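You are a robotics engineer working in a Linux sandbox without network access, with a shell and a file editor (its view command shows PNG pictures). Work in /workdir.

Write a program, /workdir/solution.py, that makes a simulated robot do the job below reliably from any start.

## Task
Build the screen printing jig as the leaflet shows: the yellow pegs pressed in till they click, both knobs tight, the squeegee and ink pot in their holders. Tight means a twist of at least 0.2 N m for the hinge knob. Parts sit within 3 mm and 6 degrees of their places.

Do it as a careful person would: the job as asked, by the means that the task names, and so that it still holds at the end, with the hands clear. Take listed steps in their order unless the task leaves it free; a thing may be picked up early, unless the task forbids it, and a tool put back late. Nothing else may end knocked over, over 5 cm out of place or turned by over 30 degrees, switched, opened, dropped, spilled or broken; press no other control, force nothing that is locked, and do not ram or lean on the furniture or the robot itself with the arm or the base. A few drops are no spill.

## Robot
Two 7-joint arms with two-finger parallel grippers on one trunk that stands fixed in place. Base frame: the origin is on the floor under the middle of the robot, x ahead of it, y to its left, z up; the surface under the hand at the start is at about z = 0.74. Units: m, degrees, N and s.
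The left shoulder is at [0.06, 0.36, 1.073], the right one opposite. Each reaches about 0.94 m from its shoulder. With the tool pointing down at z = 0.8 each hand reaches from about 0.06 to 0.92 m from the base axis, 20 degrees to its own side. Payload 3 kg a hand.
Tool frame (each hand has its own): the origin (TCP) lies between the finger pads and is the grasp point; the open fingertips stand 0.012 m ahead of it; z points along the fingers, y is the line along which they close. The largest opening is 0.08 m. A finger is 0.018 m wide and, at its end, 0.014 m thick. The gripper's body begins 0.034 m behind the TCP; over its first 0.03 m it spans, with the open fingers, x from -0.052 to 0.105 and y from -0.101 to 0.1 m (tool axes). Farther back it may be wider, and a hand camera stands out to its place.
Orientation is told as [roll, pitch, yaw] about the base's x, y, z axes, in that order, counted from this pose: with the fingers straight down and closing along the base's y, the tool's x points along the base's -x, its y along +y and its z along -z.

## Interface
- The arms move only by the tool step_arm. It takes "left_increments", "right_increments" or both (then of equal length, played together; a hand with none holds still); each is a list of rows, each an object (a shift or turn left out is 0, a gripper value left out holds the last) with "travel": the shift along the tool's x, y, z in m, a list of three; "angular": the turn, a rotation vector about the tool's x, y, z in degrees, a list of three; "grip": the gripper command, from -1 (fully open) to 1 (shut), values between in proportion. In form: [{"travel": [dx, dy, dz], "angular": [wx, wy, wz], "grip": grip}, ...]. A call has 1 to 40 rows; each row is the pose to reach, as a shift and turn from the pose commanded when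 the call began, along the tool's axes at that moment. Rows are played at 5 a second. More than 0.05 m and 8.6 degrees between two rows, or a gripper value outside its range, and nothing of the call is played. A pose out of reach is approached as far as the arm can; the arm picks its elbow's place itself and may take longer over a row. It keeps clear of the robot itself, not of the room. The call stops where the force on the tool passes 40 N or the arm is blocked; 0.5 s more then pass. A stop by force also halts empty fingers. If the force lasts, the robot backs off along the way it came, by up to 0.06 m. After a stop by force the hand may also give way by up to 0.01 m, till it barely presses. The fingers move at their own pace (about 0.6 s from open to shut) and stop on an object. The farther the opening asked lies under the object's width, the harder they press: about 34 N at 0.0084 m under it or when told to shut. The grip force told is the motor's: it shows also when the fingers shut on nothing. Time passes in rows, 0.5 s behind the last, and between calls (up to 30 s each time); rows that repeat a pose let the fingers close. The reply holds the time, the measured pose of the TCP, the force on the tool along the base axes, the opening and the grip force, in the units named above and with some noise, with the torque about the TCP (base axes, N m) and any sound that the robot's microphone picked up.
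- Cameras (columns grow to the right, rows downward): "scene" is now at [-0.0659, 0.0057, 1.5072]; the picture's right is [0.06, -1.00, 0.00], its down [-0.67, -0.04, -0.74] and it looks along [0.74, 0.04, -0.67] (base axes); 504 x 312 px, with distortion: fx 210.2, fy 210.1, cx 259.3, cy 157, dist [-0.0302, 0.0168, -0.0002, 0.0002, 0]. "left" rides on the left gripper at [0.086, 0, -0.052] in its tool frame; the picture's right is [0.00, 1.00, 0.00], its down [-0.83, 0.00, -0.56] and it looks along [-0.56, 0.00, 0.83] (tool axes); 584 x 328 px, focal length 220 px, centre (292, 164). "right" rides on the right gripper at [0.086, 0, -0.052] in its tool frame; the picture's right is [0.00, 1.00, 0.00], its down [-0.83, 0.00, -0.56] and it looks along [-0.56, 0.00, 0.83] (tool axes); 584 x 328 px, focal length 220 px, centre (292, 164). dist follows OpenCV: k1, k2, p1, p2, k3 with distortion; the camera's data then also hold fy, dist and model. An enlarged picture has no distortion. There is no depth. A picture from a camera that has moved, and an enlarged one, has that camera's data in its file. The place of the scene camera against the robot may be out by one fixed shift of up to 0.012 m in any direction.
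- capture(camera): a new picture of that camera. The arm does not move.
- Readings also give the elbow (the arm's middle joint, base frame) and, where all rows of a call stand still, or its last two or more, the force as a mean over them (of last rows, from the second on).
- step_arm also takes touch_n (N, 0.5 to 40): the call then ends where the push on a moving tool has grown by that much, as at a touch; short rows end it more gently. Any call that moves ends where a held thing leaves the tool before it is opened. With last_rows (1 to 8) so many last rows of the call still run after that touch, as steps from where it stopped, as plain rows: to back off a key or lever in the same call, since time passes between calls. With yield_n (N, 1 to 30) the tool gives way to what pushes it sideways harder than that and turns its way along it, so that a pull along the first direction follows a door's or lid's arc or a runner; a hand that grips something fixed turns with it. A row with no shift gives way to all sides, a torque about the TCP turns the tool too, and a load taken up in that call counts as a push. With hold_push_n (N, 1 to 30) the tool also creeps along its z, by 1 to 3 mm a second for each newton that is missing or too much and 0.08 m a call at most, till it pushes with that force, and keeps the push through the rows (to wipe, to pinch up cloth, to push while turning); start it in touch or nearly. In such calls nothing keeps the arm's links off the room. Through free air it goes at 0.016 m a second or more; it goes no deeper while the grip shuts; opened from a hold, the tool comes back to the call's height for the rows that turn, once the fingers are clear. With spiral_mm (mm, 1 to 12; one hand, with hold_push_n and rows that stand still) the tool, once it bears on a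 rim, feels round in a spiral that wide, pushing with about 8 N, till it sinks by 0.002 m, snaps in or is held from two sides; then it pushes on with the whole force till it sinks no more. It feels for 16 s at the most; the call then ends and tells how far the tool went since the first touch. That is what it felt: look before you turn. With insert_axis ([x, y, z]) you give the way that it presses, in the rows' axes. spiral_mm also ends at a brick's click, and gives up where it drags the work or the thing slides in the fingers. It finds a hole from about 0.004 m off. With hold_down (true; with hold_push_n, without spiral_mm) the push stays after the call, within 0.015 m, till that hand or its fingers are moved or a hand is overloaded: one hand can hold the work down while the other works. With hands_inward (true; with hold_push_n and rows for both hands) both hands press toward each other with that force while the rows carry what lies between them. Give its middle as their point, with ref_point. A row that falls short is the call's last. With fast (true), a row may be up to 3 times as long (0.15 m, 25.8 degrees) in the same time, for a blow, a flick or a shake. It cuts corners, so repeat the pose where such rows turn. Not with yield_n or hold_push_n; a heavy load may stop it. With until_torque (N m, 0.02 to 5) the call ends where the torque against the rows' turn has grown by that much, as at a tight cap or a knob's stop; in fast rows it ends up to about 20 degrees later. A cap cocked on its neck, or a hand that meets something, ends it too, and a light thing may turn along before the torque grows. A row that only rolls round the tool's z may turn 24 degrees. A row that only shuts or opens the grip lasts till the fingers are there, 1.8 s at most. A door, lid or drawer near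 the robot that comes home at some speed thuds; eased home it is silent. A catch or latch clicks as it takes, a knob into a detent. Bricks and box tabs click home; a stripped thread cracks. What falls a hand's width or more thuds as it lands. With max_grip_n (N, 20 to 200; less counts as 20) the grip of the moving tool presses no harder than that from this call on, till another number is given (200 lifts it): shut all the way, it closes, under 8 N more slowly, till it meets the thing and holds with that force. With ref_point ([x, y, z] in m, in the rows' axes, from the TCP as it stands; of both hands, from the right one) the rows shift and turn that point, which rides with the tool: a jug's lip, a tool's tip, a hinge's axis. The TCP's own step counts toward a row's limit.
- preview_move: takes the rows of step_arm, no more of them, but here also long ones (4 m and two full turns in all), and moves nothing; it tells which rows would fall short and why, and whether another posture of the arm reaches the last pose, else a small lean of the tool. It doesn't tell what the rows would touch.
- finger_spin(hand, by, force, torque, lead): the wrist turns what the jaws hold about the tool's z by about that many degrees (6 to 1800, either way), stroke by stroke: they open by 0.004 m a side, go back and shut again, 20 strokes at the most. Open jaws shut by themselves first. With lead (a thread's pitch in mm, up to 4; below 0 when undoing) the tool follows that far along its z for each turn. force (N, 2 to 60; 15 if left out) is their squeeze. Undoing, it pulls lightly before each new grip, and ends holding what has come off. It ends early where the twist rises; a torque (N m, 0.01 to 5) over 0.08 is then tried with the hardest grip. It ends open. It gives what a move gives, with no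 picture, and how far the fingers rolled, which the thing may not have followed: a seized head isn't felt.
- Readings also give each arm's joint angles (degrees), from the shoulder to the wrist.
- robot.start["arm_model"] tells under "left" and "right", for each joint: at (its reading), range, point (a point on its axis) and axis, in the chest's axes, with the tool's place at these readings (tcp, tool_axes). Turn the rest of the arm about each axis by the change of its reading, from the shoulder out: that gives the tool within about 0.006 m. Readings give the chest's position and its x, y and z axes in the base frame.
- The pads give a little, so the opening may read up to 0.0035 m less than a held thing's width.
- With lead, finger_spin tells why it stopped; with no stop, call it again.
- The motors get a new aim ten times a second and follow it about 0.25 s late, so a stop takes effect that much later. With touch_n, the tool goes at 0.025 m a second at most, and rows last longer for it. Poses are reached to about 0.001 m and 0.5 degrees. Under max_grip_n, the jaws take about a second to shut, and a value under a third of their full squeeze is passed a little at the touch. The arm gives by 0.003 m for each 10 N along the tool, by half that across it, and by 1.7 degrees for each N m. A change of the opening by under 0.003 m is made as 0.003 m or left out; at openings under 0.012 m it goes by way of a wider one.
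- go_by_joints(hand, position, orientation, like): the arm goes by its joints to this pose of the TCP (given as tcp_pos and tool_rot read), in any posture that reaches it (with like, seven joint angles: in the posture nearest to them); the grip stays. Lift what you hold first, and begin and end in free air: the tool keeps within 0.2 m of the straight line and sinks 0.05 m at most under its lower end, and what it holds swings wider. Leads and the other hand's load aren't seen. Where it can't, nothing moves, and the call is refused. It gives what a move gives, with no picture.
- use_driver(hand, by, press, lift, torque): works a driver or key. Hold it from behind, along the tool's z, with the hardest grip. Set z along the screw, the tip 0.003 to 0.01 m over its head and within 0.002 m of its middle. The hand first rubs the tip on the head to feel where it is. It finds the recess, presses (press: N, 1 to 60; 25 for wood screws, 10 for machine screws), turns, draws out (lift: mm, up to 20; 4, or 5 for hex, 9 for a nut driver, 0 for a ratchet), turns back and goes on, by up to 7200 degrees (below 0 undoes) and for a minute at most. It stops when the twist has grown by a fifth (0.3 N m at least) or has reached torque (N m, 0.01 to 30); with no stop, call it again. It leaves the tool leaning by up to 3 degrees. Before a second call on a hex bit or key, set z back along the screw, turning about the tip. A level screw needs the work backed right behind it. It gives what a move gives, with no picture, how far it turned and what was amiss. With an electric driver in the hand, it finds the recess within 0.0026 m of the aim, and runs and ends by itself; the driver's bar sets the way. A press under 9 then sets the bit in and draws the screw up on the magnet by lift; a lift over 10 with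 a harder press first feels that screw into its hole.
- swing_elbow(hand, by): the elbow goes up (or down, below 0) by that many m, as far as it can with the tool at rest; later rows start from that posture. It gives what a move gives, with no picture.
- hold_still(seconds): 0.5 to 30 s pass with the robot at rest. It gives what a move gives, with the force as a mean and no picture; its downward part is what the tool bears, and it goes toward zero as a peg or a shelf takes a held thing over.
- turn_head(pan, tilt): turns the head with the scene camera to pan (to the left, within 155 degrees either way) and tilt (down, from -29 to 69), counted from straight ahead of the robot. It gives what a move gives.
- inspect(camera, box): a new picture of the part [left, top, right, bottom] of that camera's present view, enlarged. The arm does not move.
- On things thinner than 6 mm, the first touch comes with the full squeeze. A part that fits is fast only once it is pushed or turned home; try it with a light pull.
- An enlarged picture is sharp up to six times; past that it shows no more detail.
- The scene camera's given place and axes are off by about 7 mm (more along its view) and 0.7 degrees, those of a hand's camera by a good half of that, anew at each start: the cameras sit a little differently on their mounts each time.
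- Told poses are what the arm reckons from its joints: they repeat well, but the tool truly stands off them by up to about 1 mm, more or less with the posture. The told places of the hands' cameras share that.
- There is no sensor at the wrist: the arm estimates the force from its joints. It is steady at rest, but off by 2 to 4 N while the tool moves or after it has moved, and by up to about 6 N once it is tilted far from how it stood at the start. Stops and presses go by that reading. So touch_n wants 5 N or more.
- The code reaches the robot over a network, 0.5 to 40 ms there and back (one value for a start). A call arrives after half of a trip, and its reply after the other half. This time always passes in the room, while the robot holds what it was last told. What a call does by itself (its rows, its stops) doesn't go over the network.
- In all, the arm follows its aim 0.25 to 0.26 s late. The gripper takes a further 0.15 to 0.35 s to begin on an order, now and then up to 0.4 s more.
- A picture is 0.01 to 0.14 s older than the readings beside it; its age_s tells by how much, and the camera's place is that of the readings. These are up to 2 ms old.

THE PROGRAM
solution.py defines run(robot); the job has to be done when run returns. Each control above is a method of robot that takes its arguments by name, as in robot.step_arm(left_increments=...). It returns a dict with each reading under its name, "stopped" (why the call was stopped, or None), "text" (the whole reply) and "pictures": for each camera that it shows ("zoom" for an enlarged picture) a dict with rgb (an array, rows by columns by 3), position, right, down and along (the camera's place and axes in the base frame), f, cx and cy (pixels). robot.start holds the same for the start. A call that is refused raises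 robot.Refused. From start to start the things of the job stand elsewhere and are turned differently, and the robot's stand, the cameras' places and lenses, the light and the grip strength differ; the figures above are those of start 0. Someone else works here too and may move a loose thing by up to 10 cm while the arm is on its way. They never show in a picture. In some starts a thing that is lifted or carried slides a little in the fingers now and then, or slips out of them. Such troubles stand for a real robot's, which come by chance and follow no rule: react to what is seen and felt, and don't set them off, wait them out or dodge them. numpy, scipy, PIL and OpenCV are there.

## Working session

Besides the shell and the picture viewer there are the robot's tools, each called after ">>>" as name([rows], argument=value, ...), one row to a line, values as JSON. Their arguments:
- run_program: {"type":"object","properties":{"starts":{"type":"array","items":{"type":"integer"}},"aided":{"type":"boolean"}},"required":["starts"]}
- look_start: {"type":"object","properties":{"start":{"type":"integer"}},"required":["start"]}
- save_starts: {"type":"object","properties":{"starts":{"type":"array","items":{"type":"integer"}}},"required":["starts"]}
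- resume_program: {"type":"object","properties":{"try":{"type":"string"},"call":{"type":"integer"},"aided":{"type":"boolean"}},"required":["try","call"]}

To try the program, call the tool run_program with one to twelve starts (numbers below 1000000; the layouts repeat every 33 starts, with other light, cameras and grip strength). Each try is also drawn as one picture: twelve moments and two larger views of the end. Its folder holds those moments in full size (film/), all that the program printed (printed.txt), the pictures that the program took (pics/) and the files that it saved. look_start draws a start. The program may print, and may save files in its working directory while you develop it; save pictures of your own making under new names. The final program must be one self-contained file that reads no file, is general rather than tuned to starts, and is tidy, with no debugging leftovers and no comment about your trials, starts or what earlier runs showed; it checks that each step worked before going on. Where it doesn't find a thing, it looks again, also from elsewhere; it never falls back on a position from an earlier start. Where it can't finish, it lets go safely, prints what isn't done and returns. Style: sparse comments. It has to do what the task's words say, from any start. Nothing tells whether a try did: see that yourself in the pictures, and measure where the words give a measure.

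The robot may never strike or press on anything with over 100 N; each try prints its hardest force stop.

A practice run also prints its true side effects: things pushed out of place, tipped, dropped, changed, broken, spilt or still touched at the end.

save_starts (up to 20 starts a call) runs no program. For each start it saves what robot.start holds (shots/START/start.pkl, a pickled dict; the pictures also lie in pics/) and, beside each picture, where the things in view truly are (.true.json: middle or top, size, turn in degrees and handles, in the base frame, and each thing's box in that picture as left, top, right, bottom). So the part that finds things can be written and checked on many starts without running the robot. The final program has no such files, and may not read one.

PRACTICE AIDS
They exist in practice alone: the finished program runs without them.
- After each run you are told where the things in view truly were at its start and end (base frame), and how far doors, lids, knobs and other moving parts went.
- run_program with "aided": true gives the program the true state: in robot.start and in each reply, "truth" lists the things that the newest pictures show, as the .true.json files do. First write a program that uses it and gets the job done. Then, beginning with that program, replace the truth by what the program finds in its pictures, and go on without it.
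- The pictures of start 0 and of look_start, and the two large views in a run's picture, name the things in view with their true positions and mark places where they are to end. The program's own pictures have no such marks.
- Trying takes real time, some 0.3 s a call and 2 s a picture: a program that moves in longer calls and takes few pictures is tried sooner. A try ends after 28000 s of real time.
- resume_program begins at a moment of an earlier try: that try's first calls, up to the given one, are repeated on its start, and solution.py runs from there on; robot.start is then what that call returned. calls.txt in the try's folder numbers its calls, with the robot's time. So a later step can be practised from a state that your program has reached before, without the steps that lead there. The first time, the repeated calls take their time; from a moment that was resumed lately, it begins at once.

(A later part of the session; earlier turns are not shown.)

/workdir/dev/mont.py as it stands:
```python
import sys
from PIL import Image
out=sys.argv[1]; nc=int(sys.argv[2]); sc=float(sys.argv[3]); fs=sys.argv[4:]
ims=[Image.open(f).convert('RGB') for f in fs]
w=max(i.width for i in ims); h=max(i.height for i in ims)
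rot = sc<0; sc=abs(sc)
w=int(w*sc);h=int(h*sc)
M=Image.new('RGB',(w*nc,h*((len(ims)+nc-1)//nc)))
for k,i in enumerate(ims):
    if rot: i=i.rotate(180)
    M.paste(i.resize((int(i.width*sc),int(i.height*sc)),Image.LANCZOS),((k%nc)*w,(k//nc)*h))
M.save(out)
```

View /tmp/m.png

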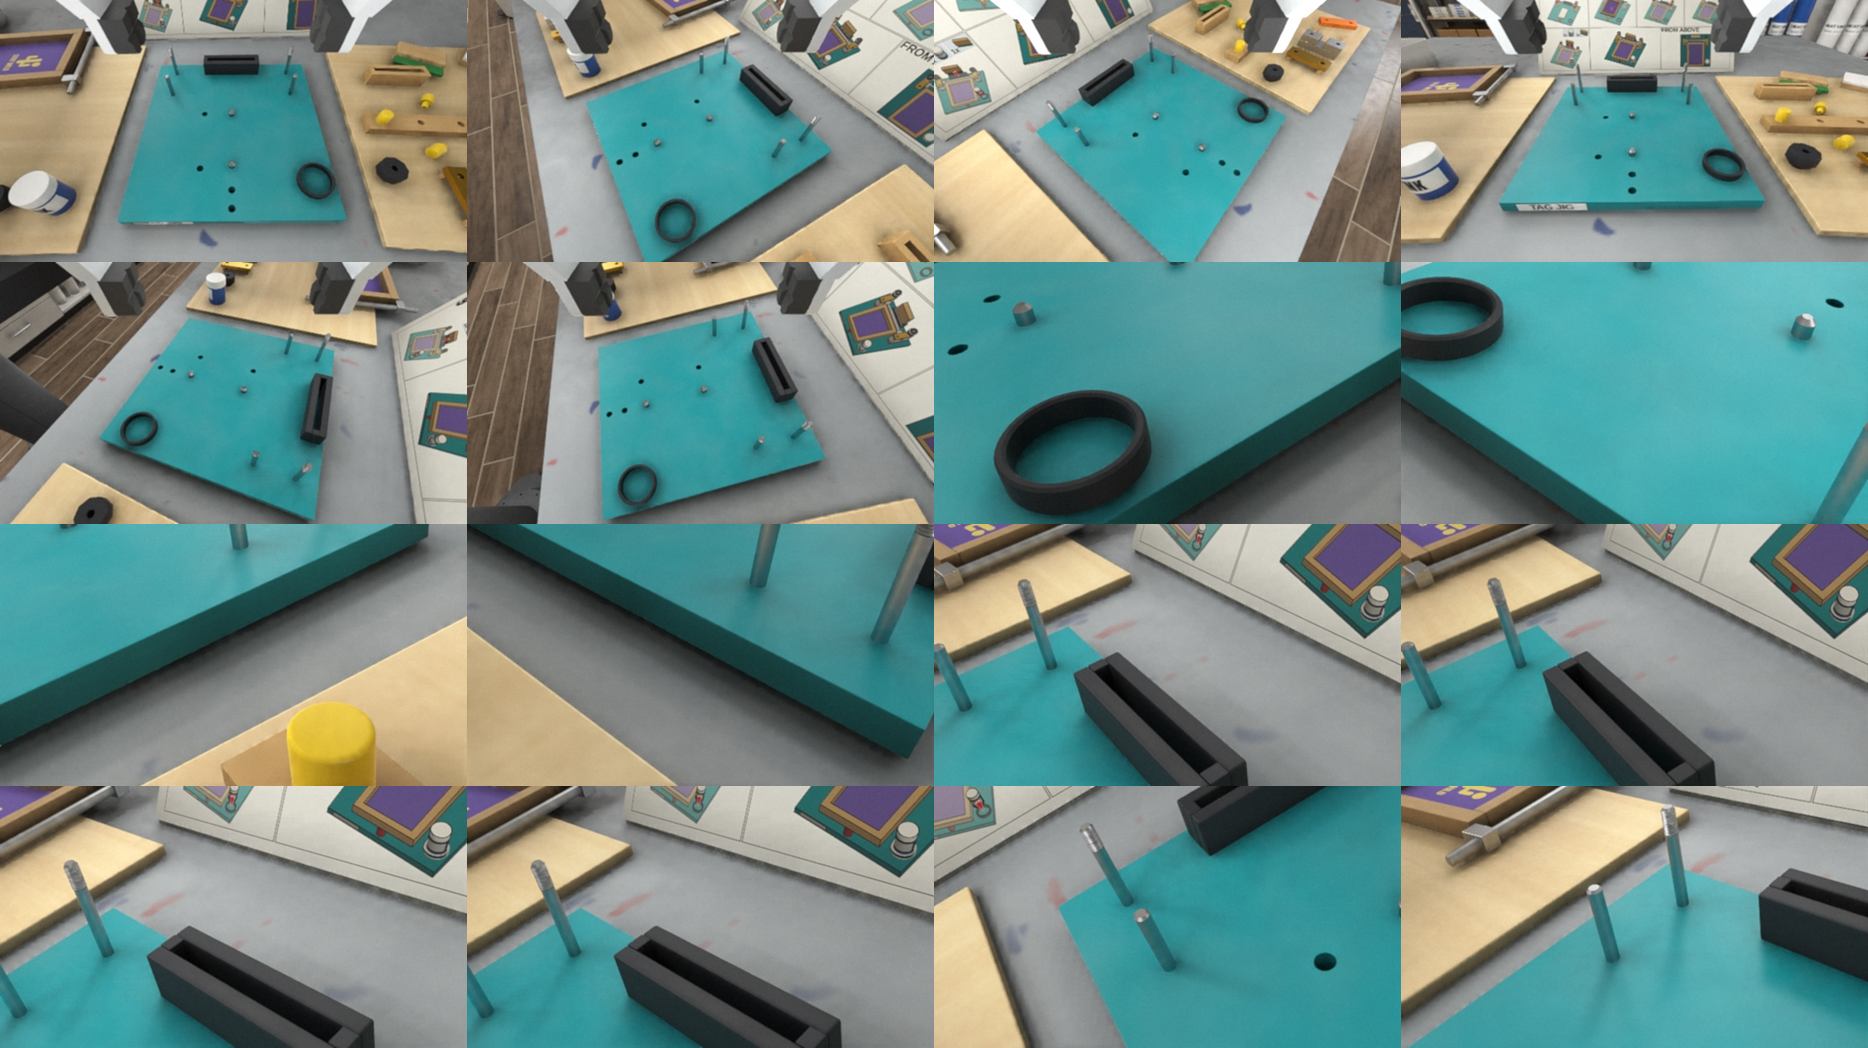

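View /tmp/m2.png

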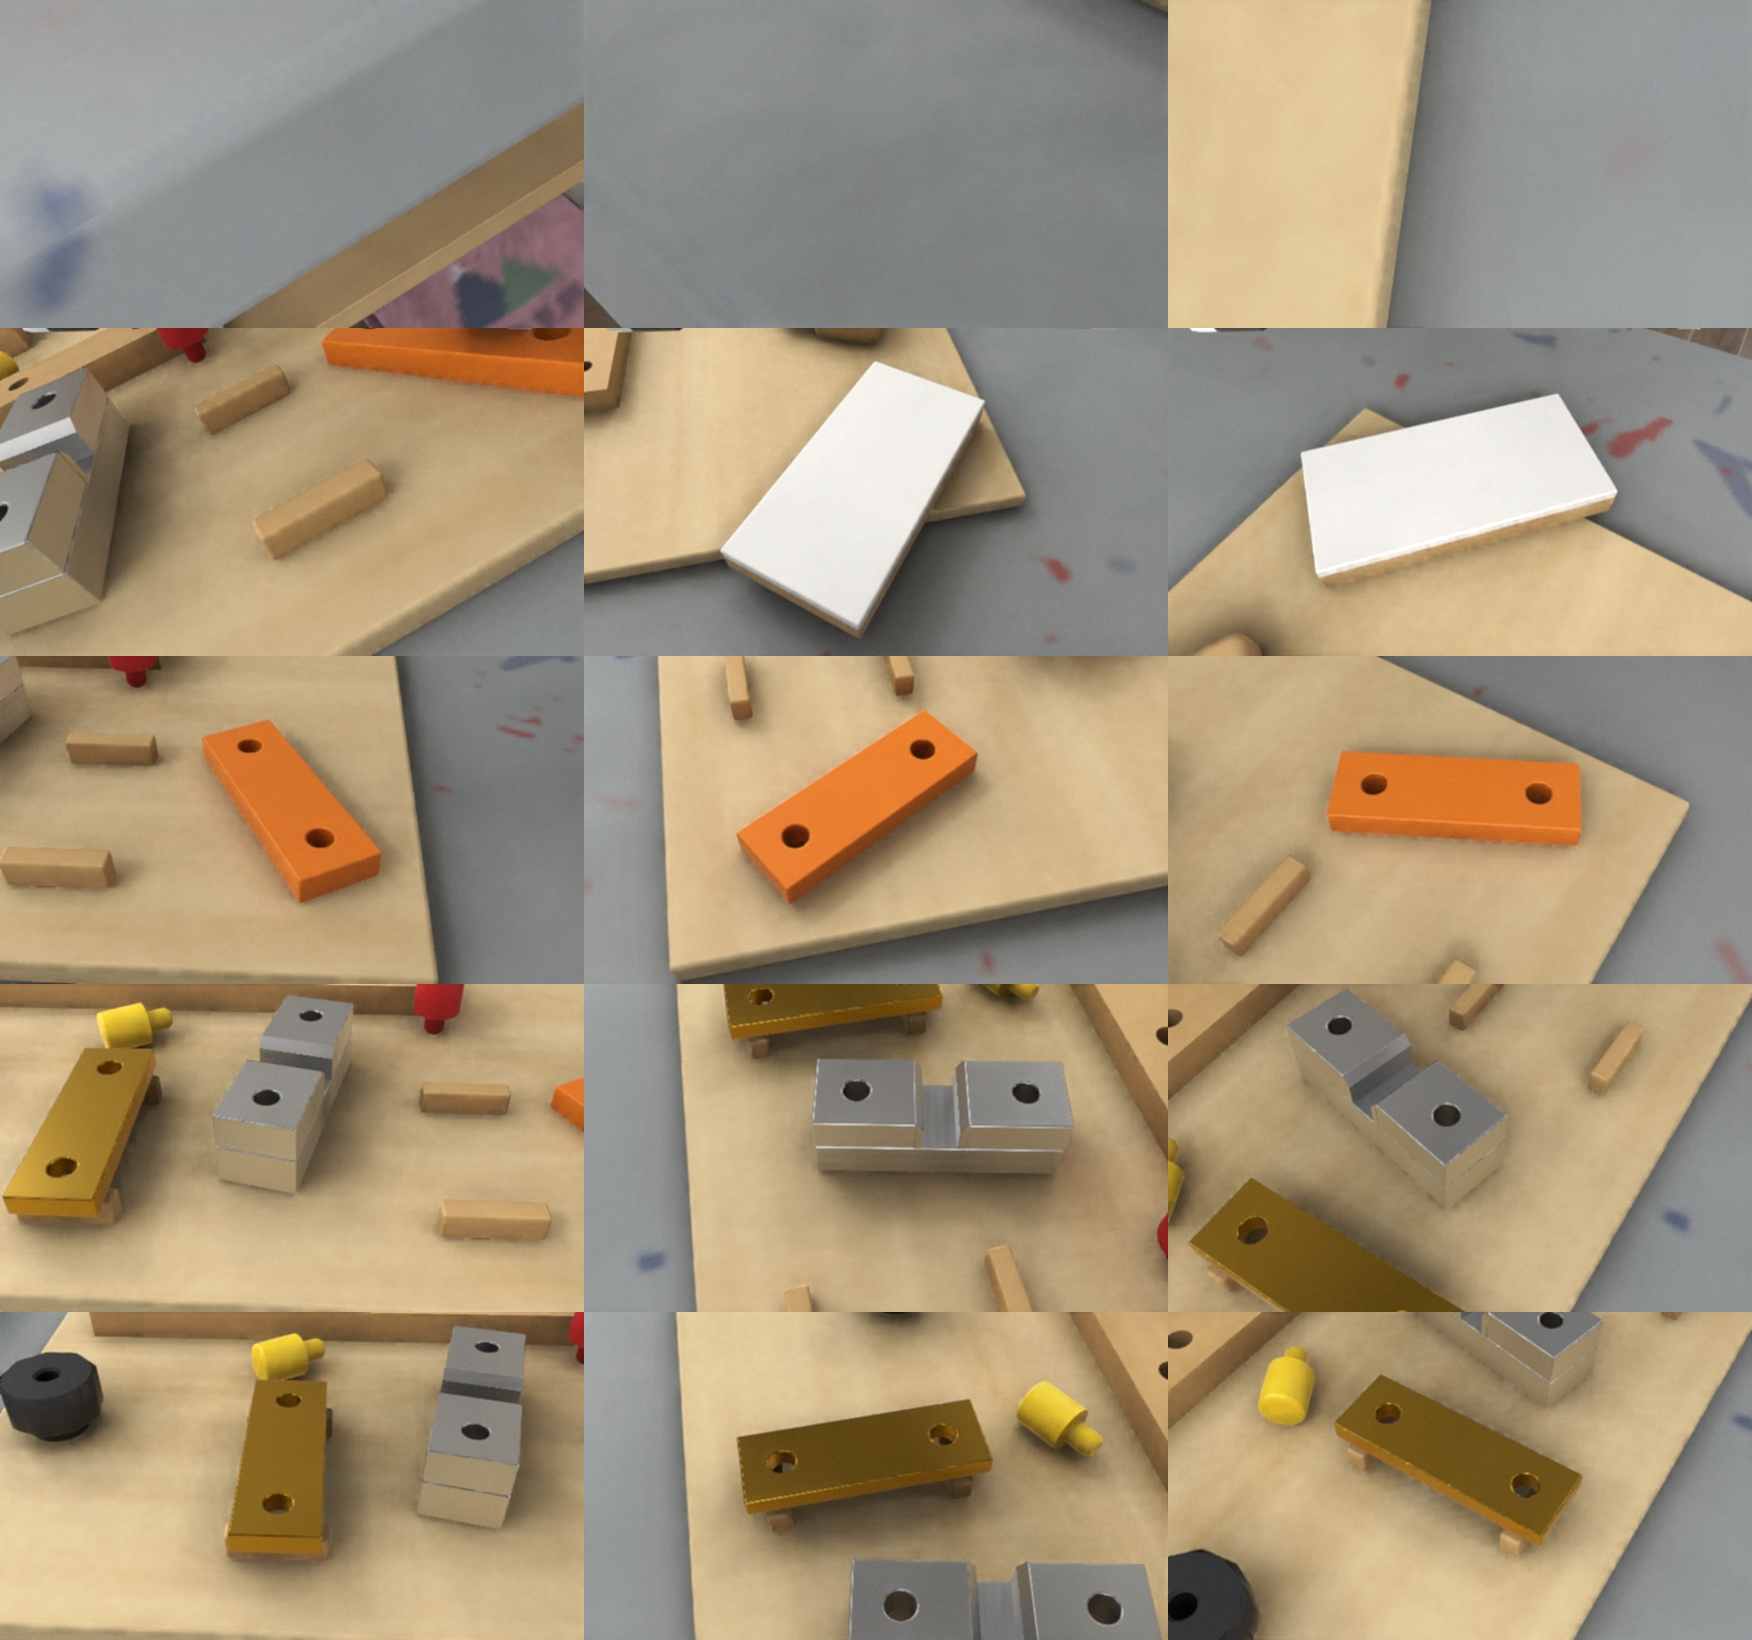

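```bash
cd /workdir; R=runs/006_start0; python3 dev/mont.py /tmp/m2.png 3 -0.9 $(ls $R/pics/*zoom.png | sed -n 32,52p); ls $R/pics/*zoom.png | xargs -n1 basename | cut -c1-3 | tr '\n' ' '
```

```text
007 010 017 022 029 032 038 042 045 049 055 058 064 067 073 077 083 086 090 096 102 106 112 115 119 122 126 129 133 136 140 145 149 152 158 161 165 168 171 175 180 184 187 194 197 200 206 209 213 218 221 225 230 233 239 244 249 253 
```

View /tmp/m2.png

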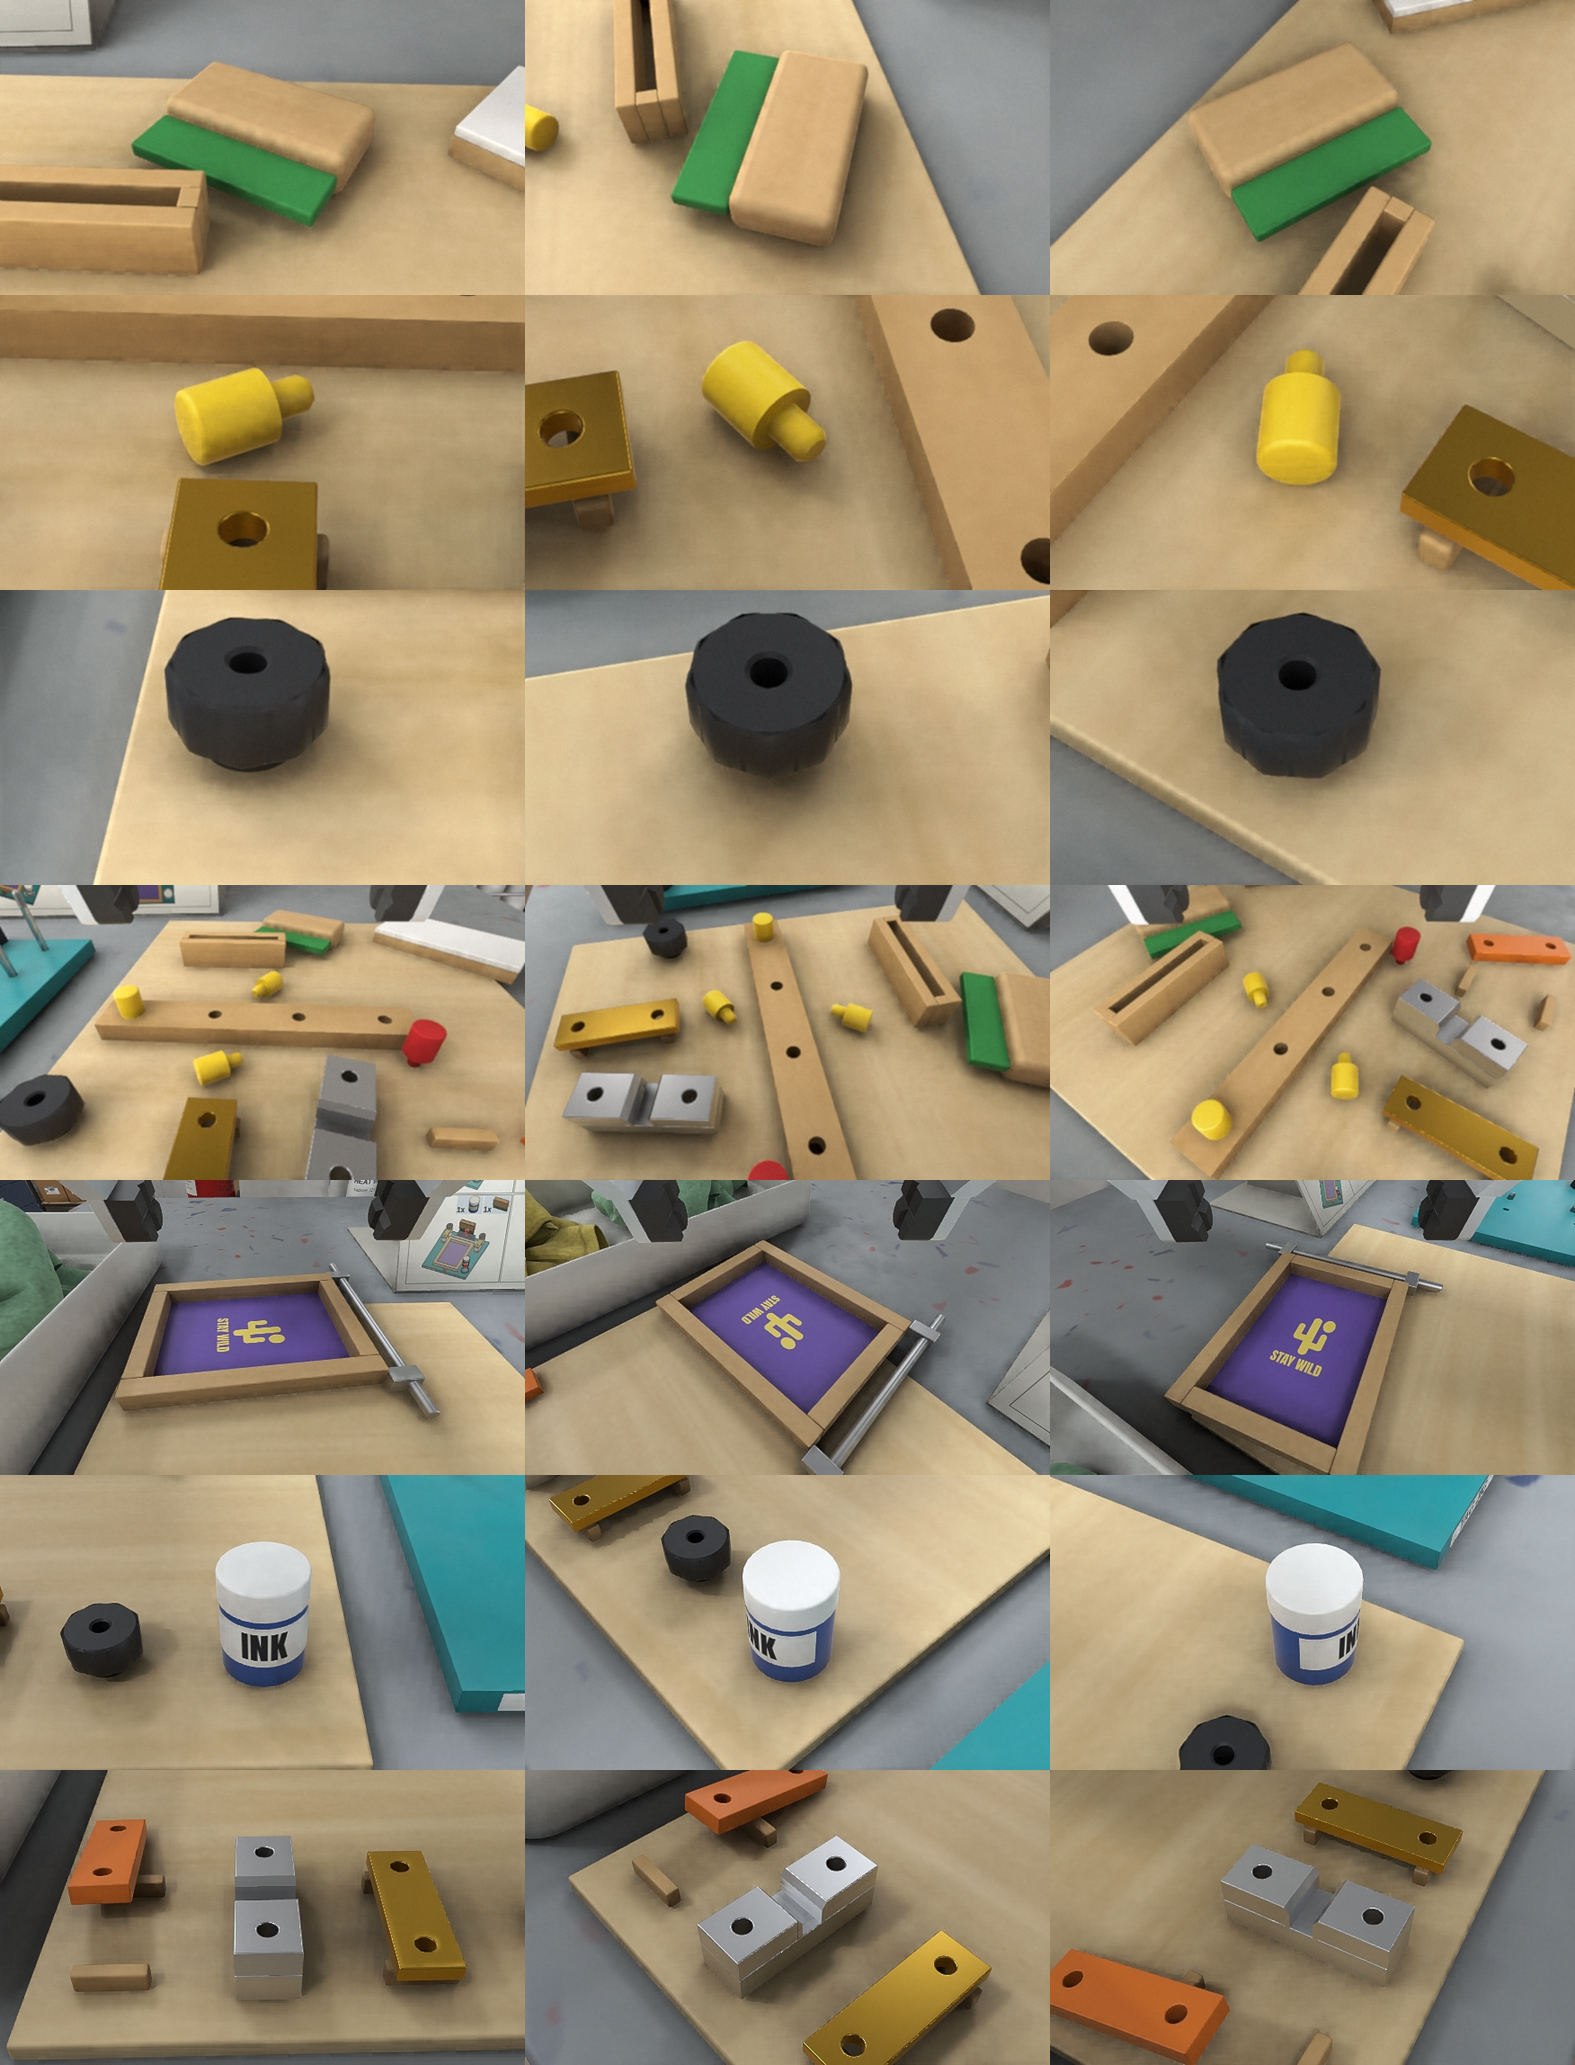

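```bash
cd /workdir; cat > dev/io_.py <<'E'
import json,glob,numpy as np,cv2
from PIL import Image
def load(f):
    f=f.replace('.png','').replace('.json','')
    d=json.load(open(f+'.json')); d={k:(np.array(v) if isinstance(v,list) else v) for k,v in d.items()}
    d['rgb']=np.array(Image.open(f+'.png').convert('RGB')); return d
E
cat > /tmp/o.py <<'E'
import sys; sys.path.insert(0,'dev')
from io_ import *
def ortho(p,x0,x1,y0,y1,z,res):
    xs=np.arange(x1,x0,-res); ys=np.arange(y1,y0,-res)
    X,Y=np.meshgrid(xs,ys,indexing='ij'); D=np.stack([X,Y,0*X+z],-1)-p['position']
    d=D@p['along']; u=p['cx']+p['f']*(D@p['right'])/d; v=p['cy']+p['f']*(D@p['down'])/d
    return cv2.remap(p['rgb'],u.astype('f4'),v.astype('f4'),cv2.INTER_CUBIC)
R='runs/006_start0/pics/'
ims=[]
for n in ('007','233'):
    im=ortho(load(R+n+'_zoom'),0.732-0.15,0.732+0.15,0.05-0.15,0.05+0.15,0.752,0.0004)
    for k in range(0,750,25):
        c=(255,0,0) if k==375 else (255,255,255)
        im[k,::6]=c; im[::6,k]=c
    ims.append(im)
Image.fromarray(np.hstack(ims)).save('/tmp/m.png')
E
python3 /tmp/o.py
```

```text
(no output)
```

View /tmp/m.png

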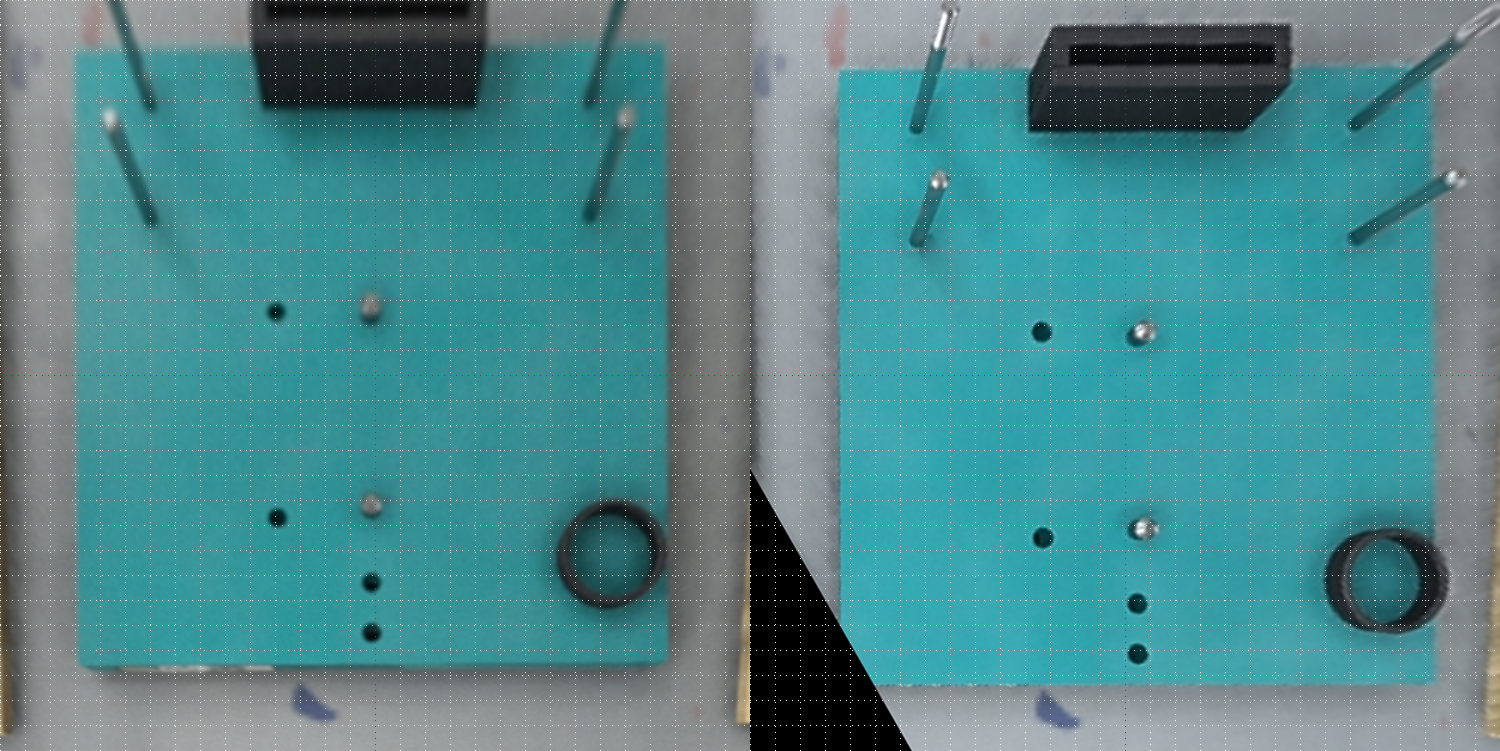

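```bash
cd /workdir; mkdir -p src; cat > src/10_geometry.py <<'E'
import cv2
import numpy as np
from scipy.spatial.transform import Rotation

MM = 0.001
X, Y, Z = np.eye(3)


# ---------------------------------------------------------------- geometry

def unit(v):
    v = np.asarray(v, float)
    return v / np.maximum(np.linalg.norm(v, axis=-1, keepdims=True), 1e-12)


def turn(axis, degrees):
    return Rotation.from_rotvec(unit(axis) * degrees, degrees=True).as_matrix()


def rotvec(R):
    return Rotation.from_matrix(R).as_rotvec(degrees=True)


def angle(a, b):
    return np.degrees(np.arccos(np.clip(unit(a) @ unit(b), -1, 1)))


def heading(v):
    return np.degrees(np.arctan2(v[1], v[0]))


def wrap(degrees, period=360):
    return (degrees + period / 2) % period - period / 2


def align(a, b):
    """The least rotation that takes direction a to direction b."""
    axis = np.cross(a, b)
    if np.linalg.norm(axis) < 1e-9:
        axis = np.cross(a, X if abs(unit(a)[0]) < 0.9 else Y)
    return turn(axis, angle(a, b))


class Pose:
    def __init__(self, p=(0, 0, 0), R=np.eye(3)):
        self.p, self.R = np.array(p, float), np.array(R, float)

    def __matmul__(self, other):
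        if isinstance(other, Pose):
            return Pose(self.p + self.R @ other.p, self.R @ other.R)
        return np.asarray(other, float) @ self.R.T + self.p

    def inv(self):
        return Pose(-self.R.T @ self.p, self.R.T)

    def moved(self, shift):
        return Pose(self.p + shift, self.R)

    def turned(self, R, about=None):
        about = self.p if about is None else about
        return Pose(about + R @ (self.p - about), R @ self.R)


def flat(x, y, z, yaw=0.0):
    return Pose((x, y, z), turn(Z, yaw))


class Shape:
    """Boxes and rods (given in mm) with the edge points that a camera can see of them."""

    def __init__(self, pitch=3.0):
        self.pitch = pitch
        self.boxes, self.rods = [], []
        self.edges = np.zeros((0, 12))  # centre of the rounding, tangent, outward, radius, side, weight

    def _edge(self, centre, tangent, outward, radius, side=0, weight=1.0):
        n = len(centre)
        columns = [centre * MM] + [np.broadcast_to(v, (n, 3)) for v in (tangent, outward)]
        columns += [np.full((n, 1), v) for v in (radius * MM, side, weight)]
        self.edges = np.vstack([self.edges, np.hstack(columns)])

    def _stations(self, low, high):
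        n = int(np.clip(round((high - low) / self.pitch), 2, 24))
        return low + (high - low) * (np.arange(n) + 0.7) / (n + 0.4)

    def box(self, xs, ys, zs, bevel=0.5, weight=1.0):
        span = np.sort([xs, ys, zs], axis=1).astype(float)
        self.boxes.append((span.T * MM, bevel * MM))
        for k in range(3):
            i, j = (k + 1) % 3, (k + 2) % 3
            along = self._stations(span[k, 0] + bevel, span[k, 1] - bevel)
            for a in (0, 1):
                for b in (0, 1):
                    outward = np.zeros(3)
                    outward[[i, j]] = 2 * a - 1, 2 * b - 1
                    centre = np.zeros((len(along), 3))
                    centre[:, k], centre[:, i], centre[:, j] = along, span[i, a], span[j, b]
                    self._edge(centre - bevel * outward, np.eye(3)[k], unit(outward), bevel, 0, weight)
        return self

    def rim(self, centre, radius, weight=1.0, axis=Z, facing=0, bevel=0.0):
        n = int(np.clip(2 * np.pi * radius / self.pitch, 16, 36))
        t = np.arange(n) * 2 * np.pi / n
        radial = np.c_[np.cos(t), np.sin(t), 0 * t] @ align(Z, axis).T
        centres = np.array(centre) + (radius - bevel) * radial - bevel * facing * axis
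        self._edge(centres, np.cross(axis, radial), unit(radial + facing * axis), bevel, 0, weight)
        return self

    def rod(self, start, end, radius, bevel=0.5, weight=1.0, ends=(-1, 1)):
        start, end = np.array(start, float), np.array(end, float)
        axis, length = unit(end - start), np.linalg.norm(end - start)
        self.rods.append((start * MM, axis, length * MM, radius * MM, bevel * MM))
        centres = start + np.outer(self._stations(bevel, length - bevel), axis)
        for side in (-1, 1):
            self._edge(centres, axis, np.zeros(3), radius, side, weight)
        for facing in ends:
            self.rim(end if facing > 0 else start, radius, weight, axis, facing, bevel)
        return self

    def hides(self, points, eye, grow=None):
        """Which of the points lie behind a solid, seen from the eye."""
        ray = eye - points
        ray[np.abs(ray) < 1e-9] = 1e-9
        hidden = np.zeros(len(points), bool)
        for span, bevel in self.boxes:
            inset = 0.15 * MM + 0.4 * bevel if grow is None else -grow
            a, b = (span[0] + inset - points) / ray, (span[1] - inset - points) / ray
            enter, leave = np.minimum(a, b).max(1), np.maximum(a, b).min(1)
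            hidden |= (leave > np.maximum(enter, 0)) & (enter < 1)
        for start, axis, length, radius, bevel in self.rods:
            inset = 0.15 * MM + 0.4 * bevel if grow is None else -grow
            offset = points - start
            h, dh = offset @ axis, ray @ axis + 1e-12
            o, d = offset - np.outer(h, axis), ray - np.outer(dh, axis)
            dd, od = (d * d).sum(1) + 1e-15, (o * d).sum(1)
            gap = od ** 2 - dd * ((o * o).sum(1) - (radius - inset) ** 2)
            root = np.sqrt(np.maximum(gap, 0))
            a, b = (inset - h) / dh, (length - inset - h) / dh
            enter = np.maximum((-od - root) / dd, np.minimum(a, b))
            leave = np.minimum((-od + root) / dd, np.maximum(a, b))
            hidden |= (gap > 0) & (leave > np.maximum(enter, 0)) & (enter < 1)
        return hidden

    def outline(self, eye):
        """Edge points, their tangents and their weights (0 where hidden), seen from the eye."""
        centre, tangent, outward = self.edges[:, 0:3], self.edges[:, 3:6], self.edges[:, 6:9]
        radius, side, weight = self.edges[:, 9:].T
        normal = unit(np.cross(tangent, centre - eye))
        lean = (normal * outward).sum(1)
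        normal *= np.where(side != 0, side, np.sign(lean))[:, None]
        crease = (side == 0) & (np.abs(lean) < 0.7)
        normal[crease] = outward[crease]
        points = centre + radius[:, None] * normal
        weight = weight * np.where(crease & (radius > 1.5 * MM), 0, 1) * ~self.hides(points, eye)
        return points, tangent, weight

    def hulls(self):
        """The corner points of each solid."""
        for span, _ in self.boxes:
            yield np.array([[x, y, z] for x in span[:, 0] for y in span[:, 1] for z in span[:, 2]])
        for start, axis, length, radius, _ in self.rods:
            t = np.arange(12) * np.pi / 6
            ring = start + radius * np.c_[np.cos(t), np.sin(t), 0 * t] @ align(Z, axis).T
            yield np.vstack([ring, ring + length * axis])
E
cat > dev/measure.py <<'E'
import sys; sys.path.insert(0,'dev')
from io_ import *
exec(open('src/10_geometry.py').read())
from scipy.optimize import least_squares
np.set_printoptions(precision=3,suppress=True,linewidth=200)
class V:
    def __init__(s,f,hand):
        s.name=f; p=load(f); s.rgb=p['rgb']; s.f,s.cx,s.cy=p['f'],p['cx'],p['cy']; s.hand=hand
        R=Rotation.from_matrix(np.c_[p['right'],p['down'],p['along']]).as_matrix()
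        s.told=Pose(p['position'],R)
        lab=cv2.cvtColor(s.rgb.astype('f4')/255,cv2.COLOR_RGB2Lab)
        s.lab=cv2.GaussianBlur(lab,(0,0),0.8)
    def proj(s,c): return np.c_[s.cx+s.f*c[:,0]/c[:,2],s.cy+s.f*c[:,1]/c[:,2]]
def d6(v): return Pose(np.array(v[:3])*MM,Rotation.from_rotvec(v[3:6],degrees=True).as_matrix())
def match(v,shape,rel,reach):
    P,T,w=shape.outline(rel.inv().p)
    c=rel@P; uv=v.proj(c); t=unit(v.proj(rel@(P+T*1e-4))-uv); n=np.c_[-t[:,1],t[:,0]]
    h,wd=v.rgb.shape[:2]
    w=w*((uv[:,0]>4)&(uv[:,0]<wd-5)&(uv[:,1]>4)&(uv[:,1]<h-5)&(c[:,2]>0.02))
    R=int(np.ceil(reach))+1; k=np.arange(-R-1,R+2)
    prof=0
    for s in (-1.5,0,1.5):
        q=(uv+s*t)[:,None]+k[None,:,None]*n[:,None]
        prof=prof+cv2.remap(v.lab,q[...,0].astype('f4'),q[...,1].astype('f4'),cv2.INTER_LINEAR,borderMode=cv2.BORDER_REPLICATE)/3
    g=np.linalg.norm(prof[:,2:]-prof[:,:-2],axis=2); k=k[1:-1]
    peak=(g[:,1:-1]>=g[:,2:])&(g[:,1:-1]>=g[:,:-2])
    sc=np.sqrt(g[:,1:-1])*peak*np.exp(-0.5*(k[1:-1]/(0.7*reach))**2)
    j=sc.argmax(1)+1; i=np.arange(len(j))
    a,b,cc=g[i,j-1],g[i,j],g[i,j+1]
    off=k[j]+np.clip(0.5*(a-cc)/np.minimum(a-2*b+cc,-1e-6),-.5,.5)
    w=w*np.clip((b-1.5)/6,0,1)*(sc.max(1)>0)
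    return uv+off[:,None]*n,n,w
def draw(v,shape,rel,im=None,s=2):
    if im is None: im=cv2.resize(v.rgb,None,fx=s,fy=s,interpolation=cv2.INTER_CUBIC)
    P,T,w=shape.outline(rel.inv().p); c=rel@P; uv=v.proj(c)
    for q in uv[(w>0)&(c[:,2]>0.02)]:
        if abs(q).max()<5000: cv2.circle(im,(int(round((q[0]+.5)*s*16-8)),int(round((q[1]+.5)*s*16-8))),16,(255,0,255),-1,cv2.LINE_AA,4)
    return im
def solve(views,make,dims,pose0,cal,freecal=False,posesig=(5,5,5,5,5,5),reaches=(6,4,3,2,1.5),dimsig=2,viewsig=(.3,.3,.3,.05,.05,.05),out='/tmp/m.png',show=None,fixed=(),pixscale=False):
    keys=[k for k in dims if k not in fixed]; nd=len(keys); hands=['right','left']
    x=np.zeros(18+nd+6*len(views))
    sig=np.r_[posesig,([6,6,6,1,1,1] if freecal else [1e-4]*6)*2,[dimsig]*nd,list(viewsig)*len(views)]
    cache={}
    def state(x):
        key=tuple(x[18:18+nd])
        if key not in cache:
            d=dict(dims); d.update({k:dims[k]+x[18+i] for i,k in enumerate(keys)}); cache[key]=make(**d)
        sh=cache[key]; pose=pose0@d6(x[:6])
        cs={h:cal[h]@d6(x[6+6*i:12+6*i]) for i,h in enumerate(hands)}
        rels=[(v.told@cs[v.hand]@d6(x[18+nd+6*i:24+nd+6*i])).inv()@pose for i,v in enumerate(views)]
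        return sh,pose,cs,rels
    counts={}
    orig=Shape._stations; origrim=Shape.rim
    for reach in reaches:
        sh,pose,cs,rels=state(x)
        M=[match(v,sh,r,reach*(v.f/r.p[2]*MM if pixscale else 1)) for v,r in zip(views,rels)]
        def one(sh,v,r,m):
            e,n,w=m; P,_,_=sh.outline(r.inv().p)
            return ((v.proj(r@P)-e)*n).sum(1)[w>0]
        def res(x):
            sh,pose,cs,rels=state(x)
            return [one(sh,v,r,m) for v,r,m in zip(views,rels,M)]
        r0=res(x); J=np.zeros((sum(map(len,r0)),len(x))); o=np.cumsum([0]+list(map(len,r0)))
        for k in range(18+nd):
            if sig[k]<1e-3: continue
            y=x.copy(); y[k]+=1e-3; J[:,k]=(np.concatenate(res(y))-np.concatenate(r0))/1e-3
        for k in range(6):
            y=x.copy(); y[18+nd+k::6]+=1e-3; r=res(y)
            for i in range(len(views)): J[o[i]:o[i+1],18+nd+6*i+k]=(r[i]-r0[i])/1e-3
        r0=np.concatenate(r0); W=np.concatenate([m[2][m[2]>0] for m in M]); dx=0*x
        scale=np.concatenate([np.full(o[i+1]-o[i],reach*(v.f/r.p[2]*MM if pixscale else 1)) for i,(v,r) in enumerate(zip(views,rels))])
        for it in range(10):
            e=r0+J@dx; w=W/(1+(e/(0.3*scale))**2)/1.0
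            H=J.T@(J*w[:,None])+np.diag(sig**-2.); dx=-np.linalg.solve(H,J.T@(w*r0)+x*sig**-2.)
        x=x+dx
    sh,pose,cs,rels=state(x); sd=np.sqrt(np.diag(np.linalg.inv(H)))
    print('median px',np.median(abs(e)),'pose',pose.p*1000,Rotation.from_matrix(pose.R).as_euler('xyz',degrees=True))
    print({k:(round(float(dims[k]+x[18+i]),2),round(float(sd[18+i]),2)) for i,k in enumerate(keys)})
    if freecal:
        for h in hands: print(h,cs[h].p*1000,rotvec(cs[h].R))
        print(x[18+nd:].reshape(-1,6))
    idx=show if show is not None else range(len(views))
    ims=[draw(views[i],sh,rels[i],s=1.5) [::-1,::-1] for i in idx]
    while len(ims)%2: ims.append(0*ims[0])
    Image.fromarray(np.vstack([np.hstack(ims[i:i+2]) for i in range(0,len(ims),2)])).save(out)
    return pose,cs,{**dims,**{k:dims[k]+x[18+i] for i,k in enumerate(keys)}}
# constant sample counts while dims vary
Shape._stations=lambda self,lo,hi: lo+(hi-lo)*(np.arange(self.n)+0.7)/(self.n+0.4)
Shape.n=12
def rim(self, centre, radius, weight=1.0, axis=Z, facing=0, bevel=0.0):
        n=24; t = np.arange(n) * 2 * np.pi / n
        radial = np.c_[np.cos(t), np.sin(t), 0 * t] @ align(Z, axis).T
        centres = np.array(centre) + (radius - bevel) * radial - bevel * facing * axis
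        self._edge(centres, np.cross(axis, radial), unit(radial + facing * axis), bevel, 0, weight)
        return self
Shape.rim=rim
E
cat > dev/m_base.py <<'E'
exec(open('dev/measure.py').read())
import pickle
R='runs/006_start0/pics/'
vs=[V(R+n+'_zoom','right') for n in '007 010 017 022 029 032'.split()]+[V(R+n+'_zoom','left') for n in '230 233 239 244 249 253'.split()]
def simple(H,h1x,h1y,h2x,h2y,h3x,h4x,hr):
    s=Shape(); s.n=30; s.box((-120,120),(-115,115),(-H,0))
    for x,y in ((h1x,h1y),(h2x,h2y),(h3x,0),(h4x,0)): s.rim((x,y,0),hr)
    return s
d=dict(H=12,h1x=17,h1y=37.5,h2x=-62.5,h2y=37.5,h3x=-87.7,h4x=-107.5,hr=3.7)
cal={'right':Pose(),'left':Pose()}
pose,cal,d=solve(vs,simple,d,flat(.732,.05,.754),cal,True,posesig=(3,3,3,.05,.05,1),reaches=(16,12,10,8,6,4,3,2,2),dimsig=1,show=(0,1,7,9))
vs+=[V(R+n+'_zoom','right') for n in '038 042 045 049 055 064 073 077'.split()]
def full(H,h1x,h1y,h2x,h2y,h3x,h4x,hr,p1,p2,ph,pr,fx,rx,py,fh,rh,qr,ix,iy,ro,ri,ih,s0,s1,sy,sh,t0,t1,ty):
    s=simple(H,h1x,h1y,h2x,h2y,h3x,h4x,hr); s.n=10
    for x in (p1,p2): s.rod((x,0,0),(x,0,ph),pr,bevel=1.5)
    for y in (-py,py):
        s.rod((fx,y,0),(fx,y,fh),qr,1.5); s.rod((rx,y,0),(rx,y,rh),qr,1.5)
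    s.rod((ix,iy,0),(ix,iy,ih),ro); s.rim((ix,iy,ih),ri)
    s.box((s0,s1),(-sy,sy),(0,sh)); s.box((t0,t1),(-ty,ty),(sh-1,sh),0)
    return s
d.update(p1=17,p2=-59,ph=7,pr=3.5,fx=54,rx=98,py=86,fh=36,rh=51,qr=3,ix=-78,iy=-91,ro=20.5,ri=17,ih=10,s0=97,s1=116,sy=42,sh=20,t0=103,t1=110,ty=37)
pose,cal,d=solve(vs,full,d,pose,cal,True,posesig=(3,3,3,.05,.05,1),reaches=(8,8,6,6,4,3,2,2),dimsig=2,show=(0,7,12,13,17,18))
pickle.dump({h:(c.p,c.R) for h,c in cal.items()},open('dev/cal0.pkl','wb'))
E
time python3 dev/m_base.py
```

```text
median px 0.17358353235750634 pose [732.001  49.965 755.027] [-0.018 -0.019  0.001]
{'H': (11.6, 0.19), 'h1x': (16.89, 0.12), 'h1y': (36.45, 0.11), 'h2x': (-63.01, 0.1), 'h2y': (36.46, 0.1), 'h3x': (-88.47, 0.09), 'h4x': (-107.98, 0.09), 'hr': (3.29, 0.03)}
right [-2.488 -3.744  0.985] [0.247 0.081 0.421]
left [ 1.707 -0.015  4.158] [0.266 0.133 0.341]
[[ 0.05  -0.038 -0.095  0.017 -0.004  0.028]
 [-0.178 -0.016  0.063  0.002 -0.03   0.022]
 [ 0.172  0.132  0.171 -0.017  0.033 -0.021]
 [ 0.097 -0.077  0.092  0.004  0.01   0.005]
 [-0.011  0.046 -0.198 -0.007  0.015 -0.036]
 [-0.136 -0.057 -0.031  0.001 -0.024  0.004]
 [ 0.043 -0.099  0.004  0.024 -0.001  0.032]
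 [-0.104 -0.038 -0.064  0.009  0.002 -0.031]
 [ 0.172 -0.061  0.09   0.013  0.015  0.004]
 [ 0.151 -0.056  0.084 -0.     0.031 -0.006]
 [-0.132  0.278 -0.193 -0.045 -0.026  0.001]
 [-0.126 -0.025  0.089  0.    -0.02   0.001]]
median px 0.2240668145693307 pose [731.774  49.78  755.361] [-0.007 -0.031 -0.028]
{'H': (12.11, 0.06), 'h1x': (16.9, 0.1), 'h1y': (36.51, 0.09), 'h2x': (-63.01, 0.09), 'h2y': (36.49, 0.09), 'h3x': (-88.47, 0.09), 'h4x': (-107.97, 0.09), 'hr': (3.35, 0.03), 'p1': (14.95, 0.07), 'p2': (-60.05, 0.07), 'ph': (5.99, 0.07), 'pr': (3.84, 0.03), 'fx': (52.98, 0.05), 'rx': (96.98, 0.05), 'py': (84.95, 0.03), 'fh': (34.28, 0.09), 'rh': (48.14, 0.08), 'qr': (2.9, 0.02), 'ix': (-79.93, 0.06), 'iy': (-91.09, 0.05), 'ro': (19.77, 0.03), 'ri': (19.7, 0.05), 'ih': (8.13, 0.08), 's0': (94.26, 0.07), 's1': (115.84, 0.09), 'sy': (41.69, 0.04), 'sh': (21.8, 0.07), 't0': (101.25, 0.08), 't1': (108.74, 0.09), 'ty': (36.02, 0.05)}
right [-2.319 -4.027  0.684] [0.189 0.037 0.419]
left [1.778 0.114 3.698] [0.249 0.1   0.332]
[[ 0.048  0.082 -0.172  0.005 -0.004 -0.023]
 [ 0.083  0.096  0.229  0.006 -0.014  0.021]
 [ 0.056  0.317  0.052 -0.027  0.013 -0.01 ]
 [ 0.07   0.02   0.048  0.005  0.001  0.003]
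 [ 0.051  0.228 -0.275 -0.004  0.031 -0.006]
 [ 0.082  0.064 -0.227  0.015 -0.003  0.004]
 [ 0.072 -0.148  0.063  0.019  0.014 -0.012]
 [-0.165  0.044 -0.189 -0.009 -0.012 -0.001]
 [ 0.321 -0.093  0.064  0.042  0.019 -0.006]
 [ 0.167 -0.151  0.13  -0.005  0.034 -0.018]
 [-0.169  0.474 -0.059 -0.059 -0.022  0.018]
 [-0.226 -0.125 -0.011  0.013 -0.034  0.018]
 [-0.193 -0.099  0.178 -0.037 -0.009 -0.013]
 [-0.123 -0.2    0.016 -0.002 -0.008 -0.046]
 [ 0.005 -0.32   0.005  0.007  0.011  0.   ]
 [-0.136 -0.02  -0.253 -0.008 -0.016  0.013]
 [ 0.024  0.08   0.068 -0.014  0.006  0.015]
 [-0.125 -0.134  0.106  0.022 -0.003  0.011]
 [ 0.294 -0.008  0.213  0.02   0.009  0.02 ]
 [-0.134 -0.107  0.01   0.012 -0.014  0.012]]
real	0m19.164s
user	0m21.539s
sys	0m0.296s
```

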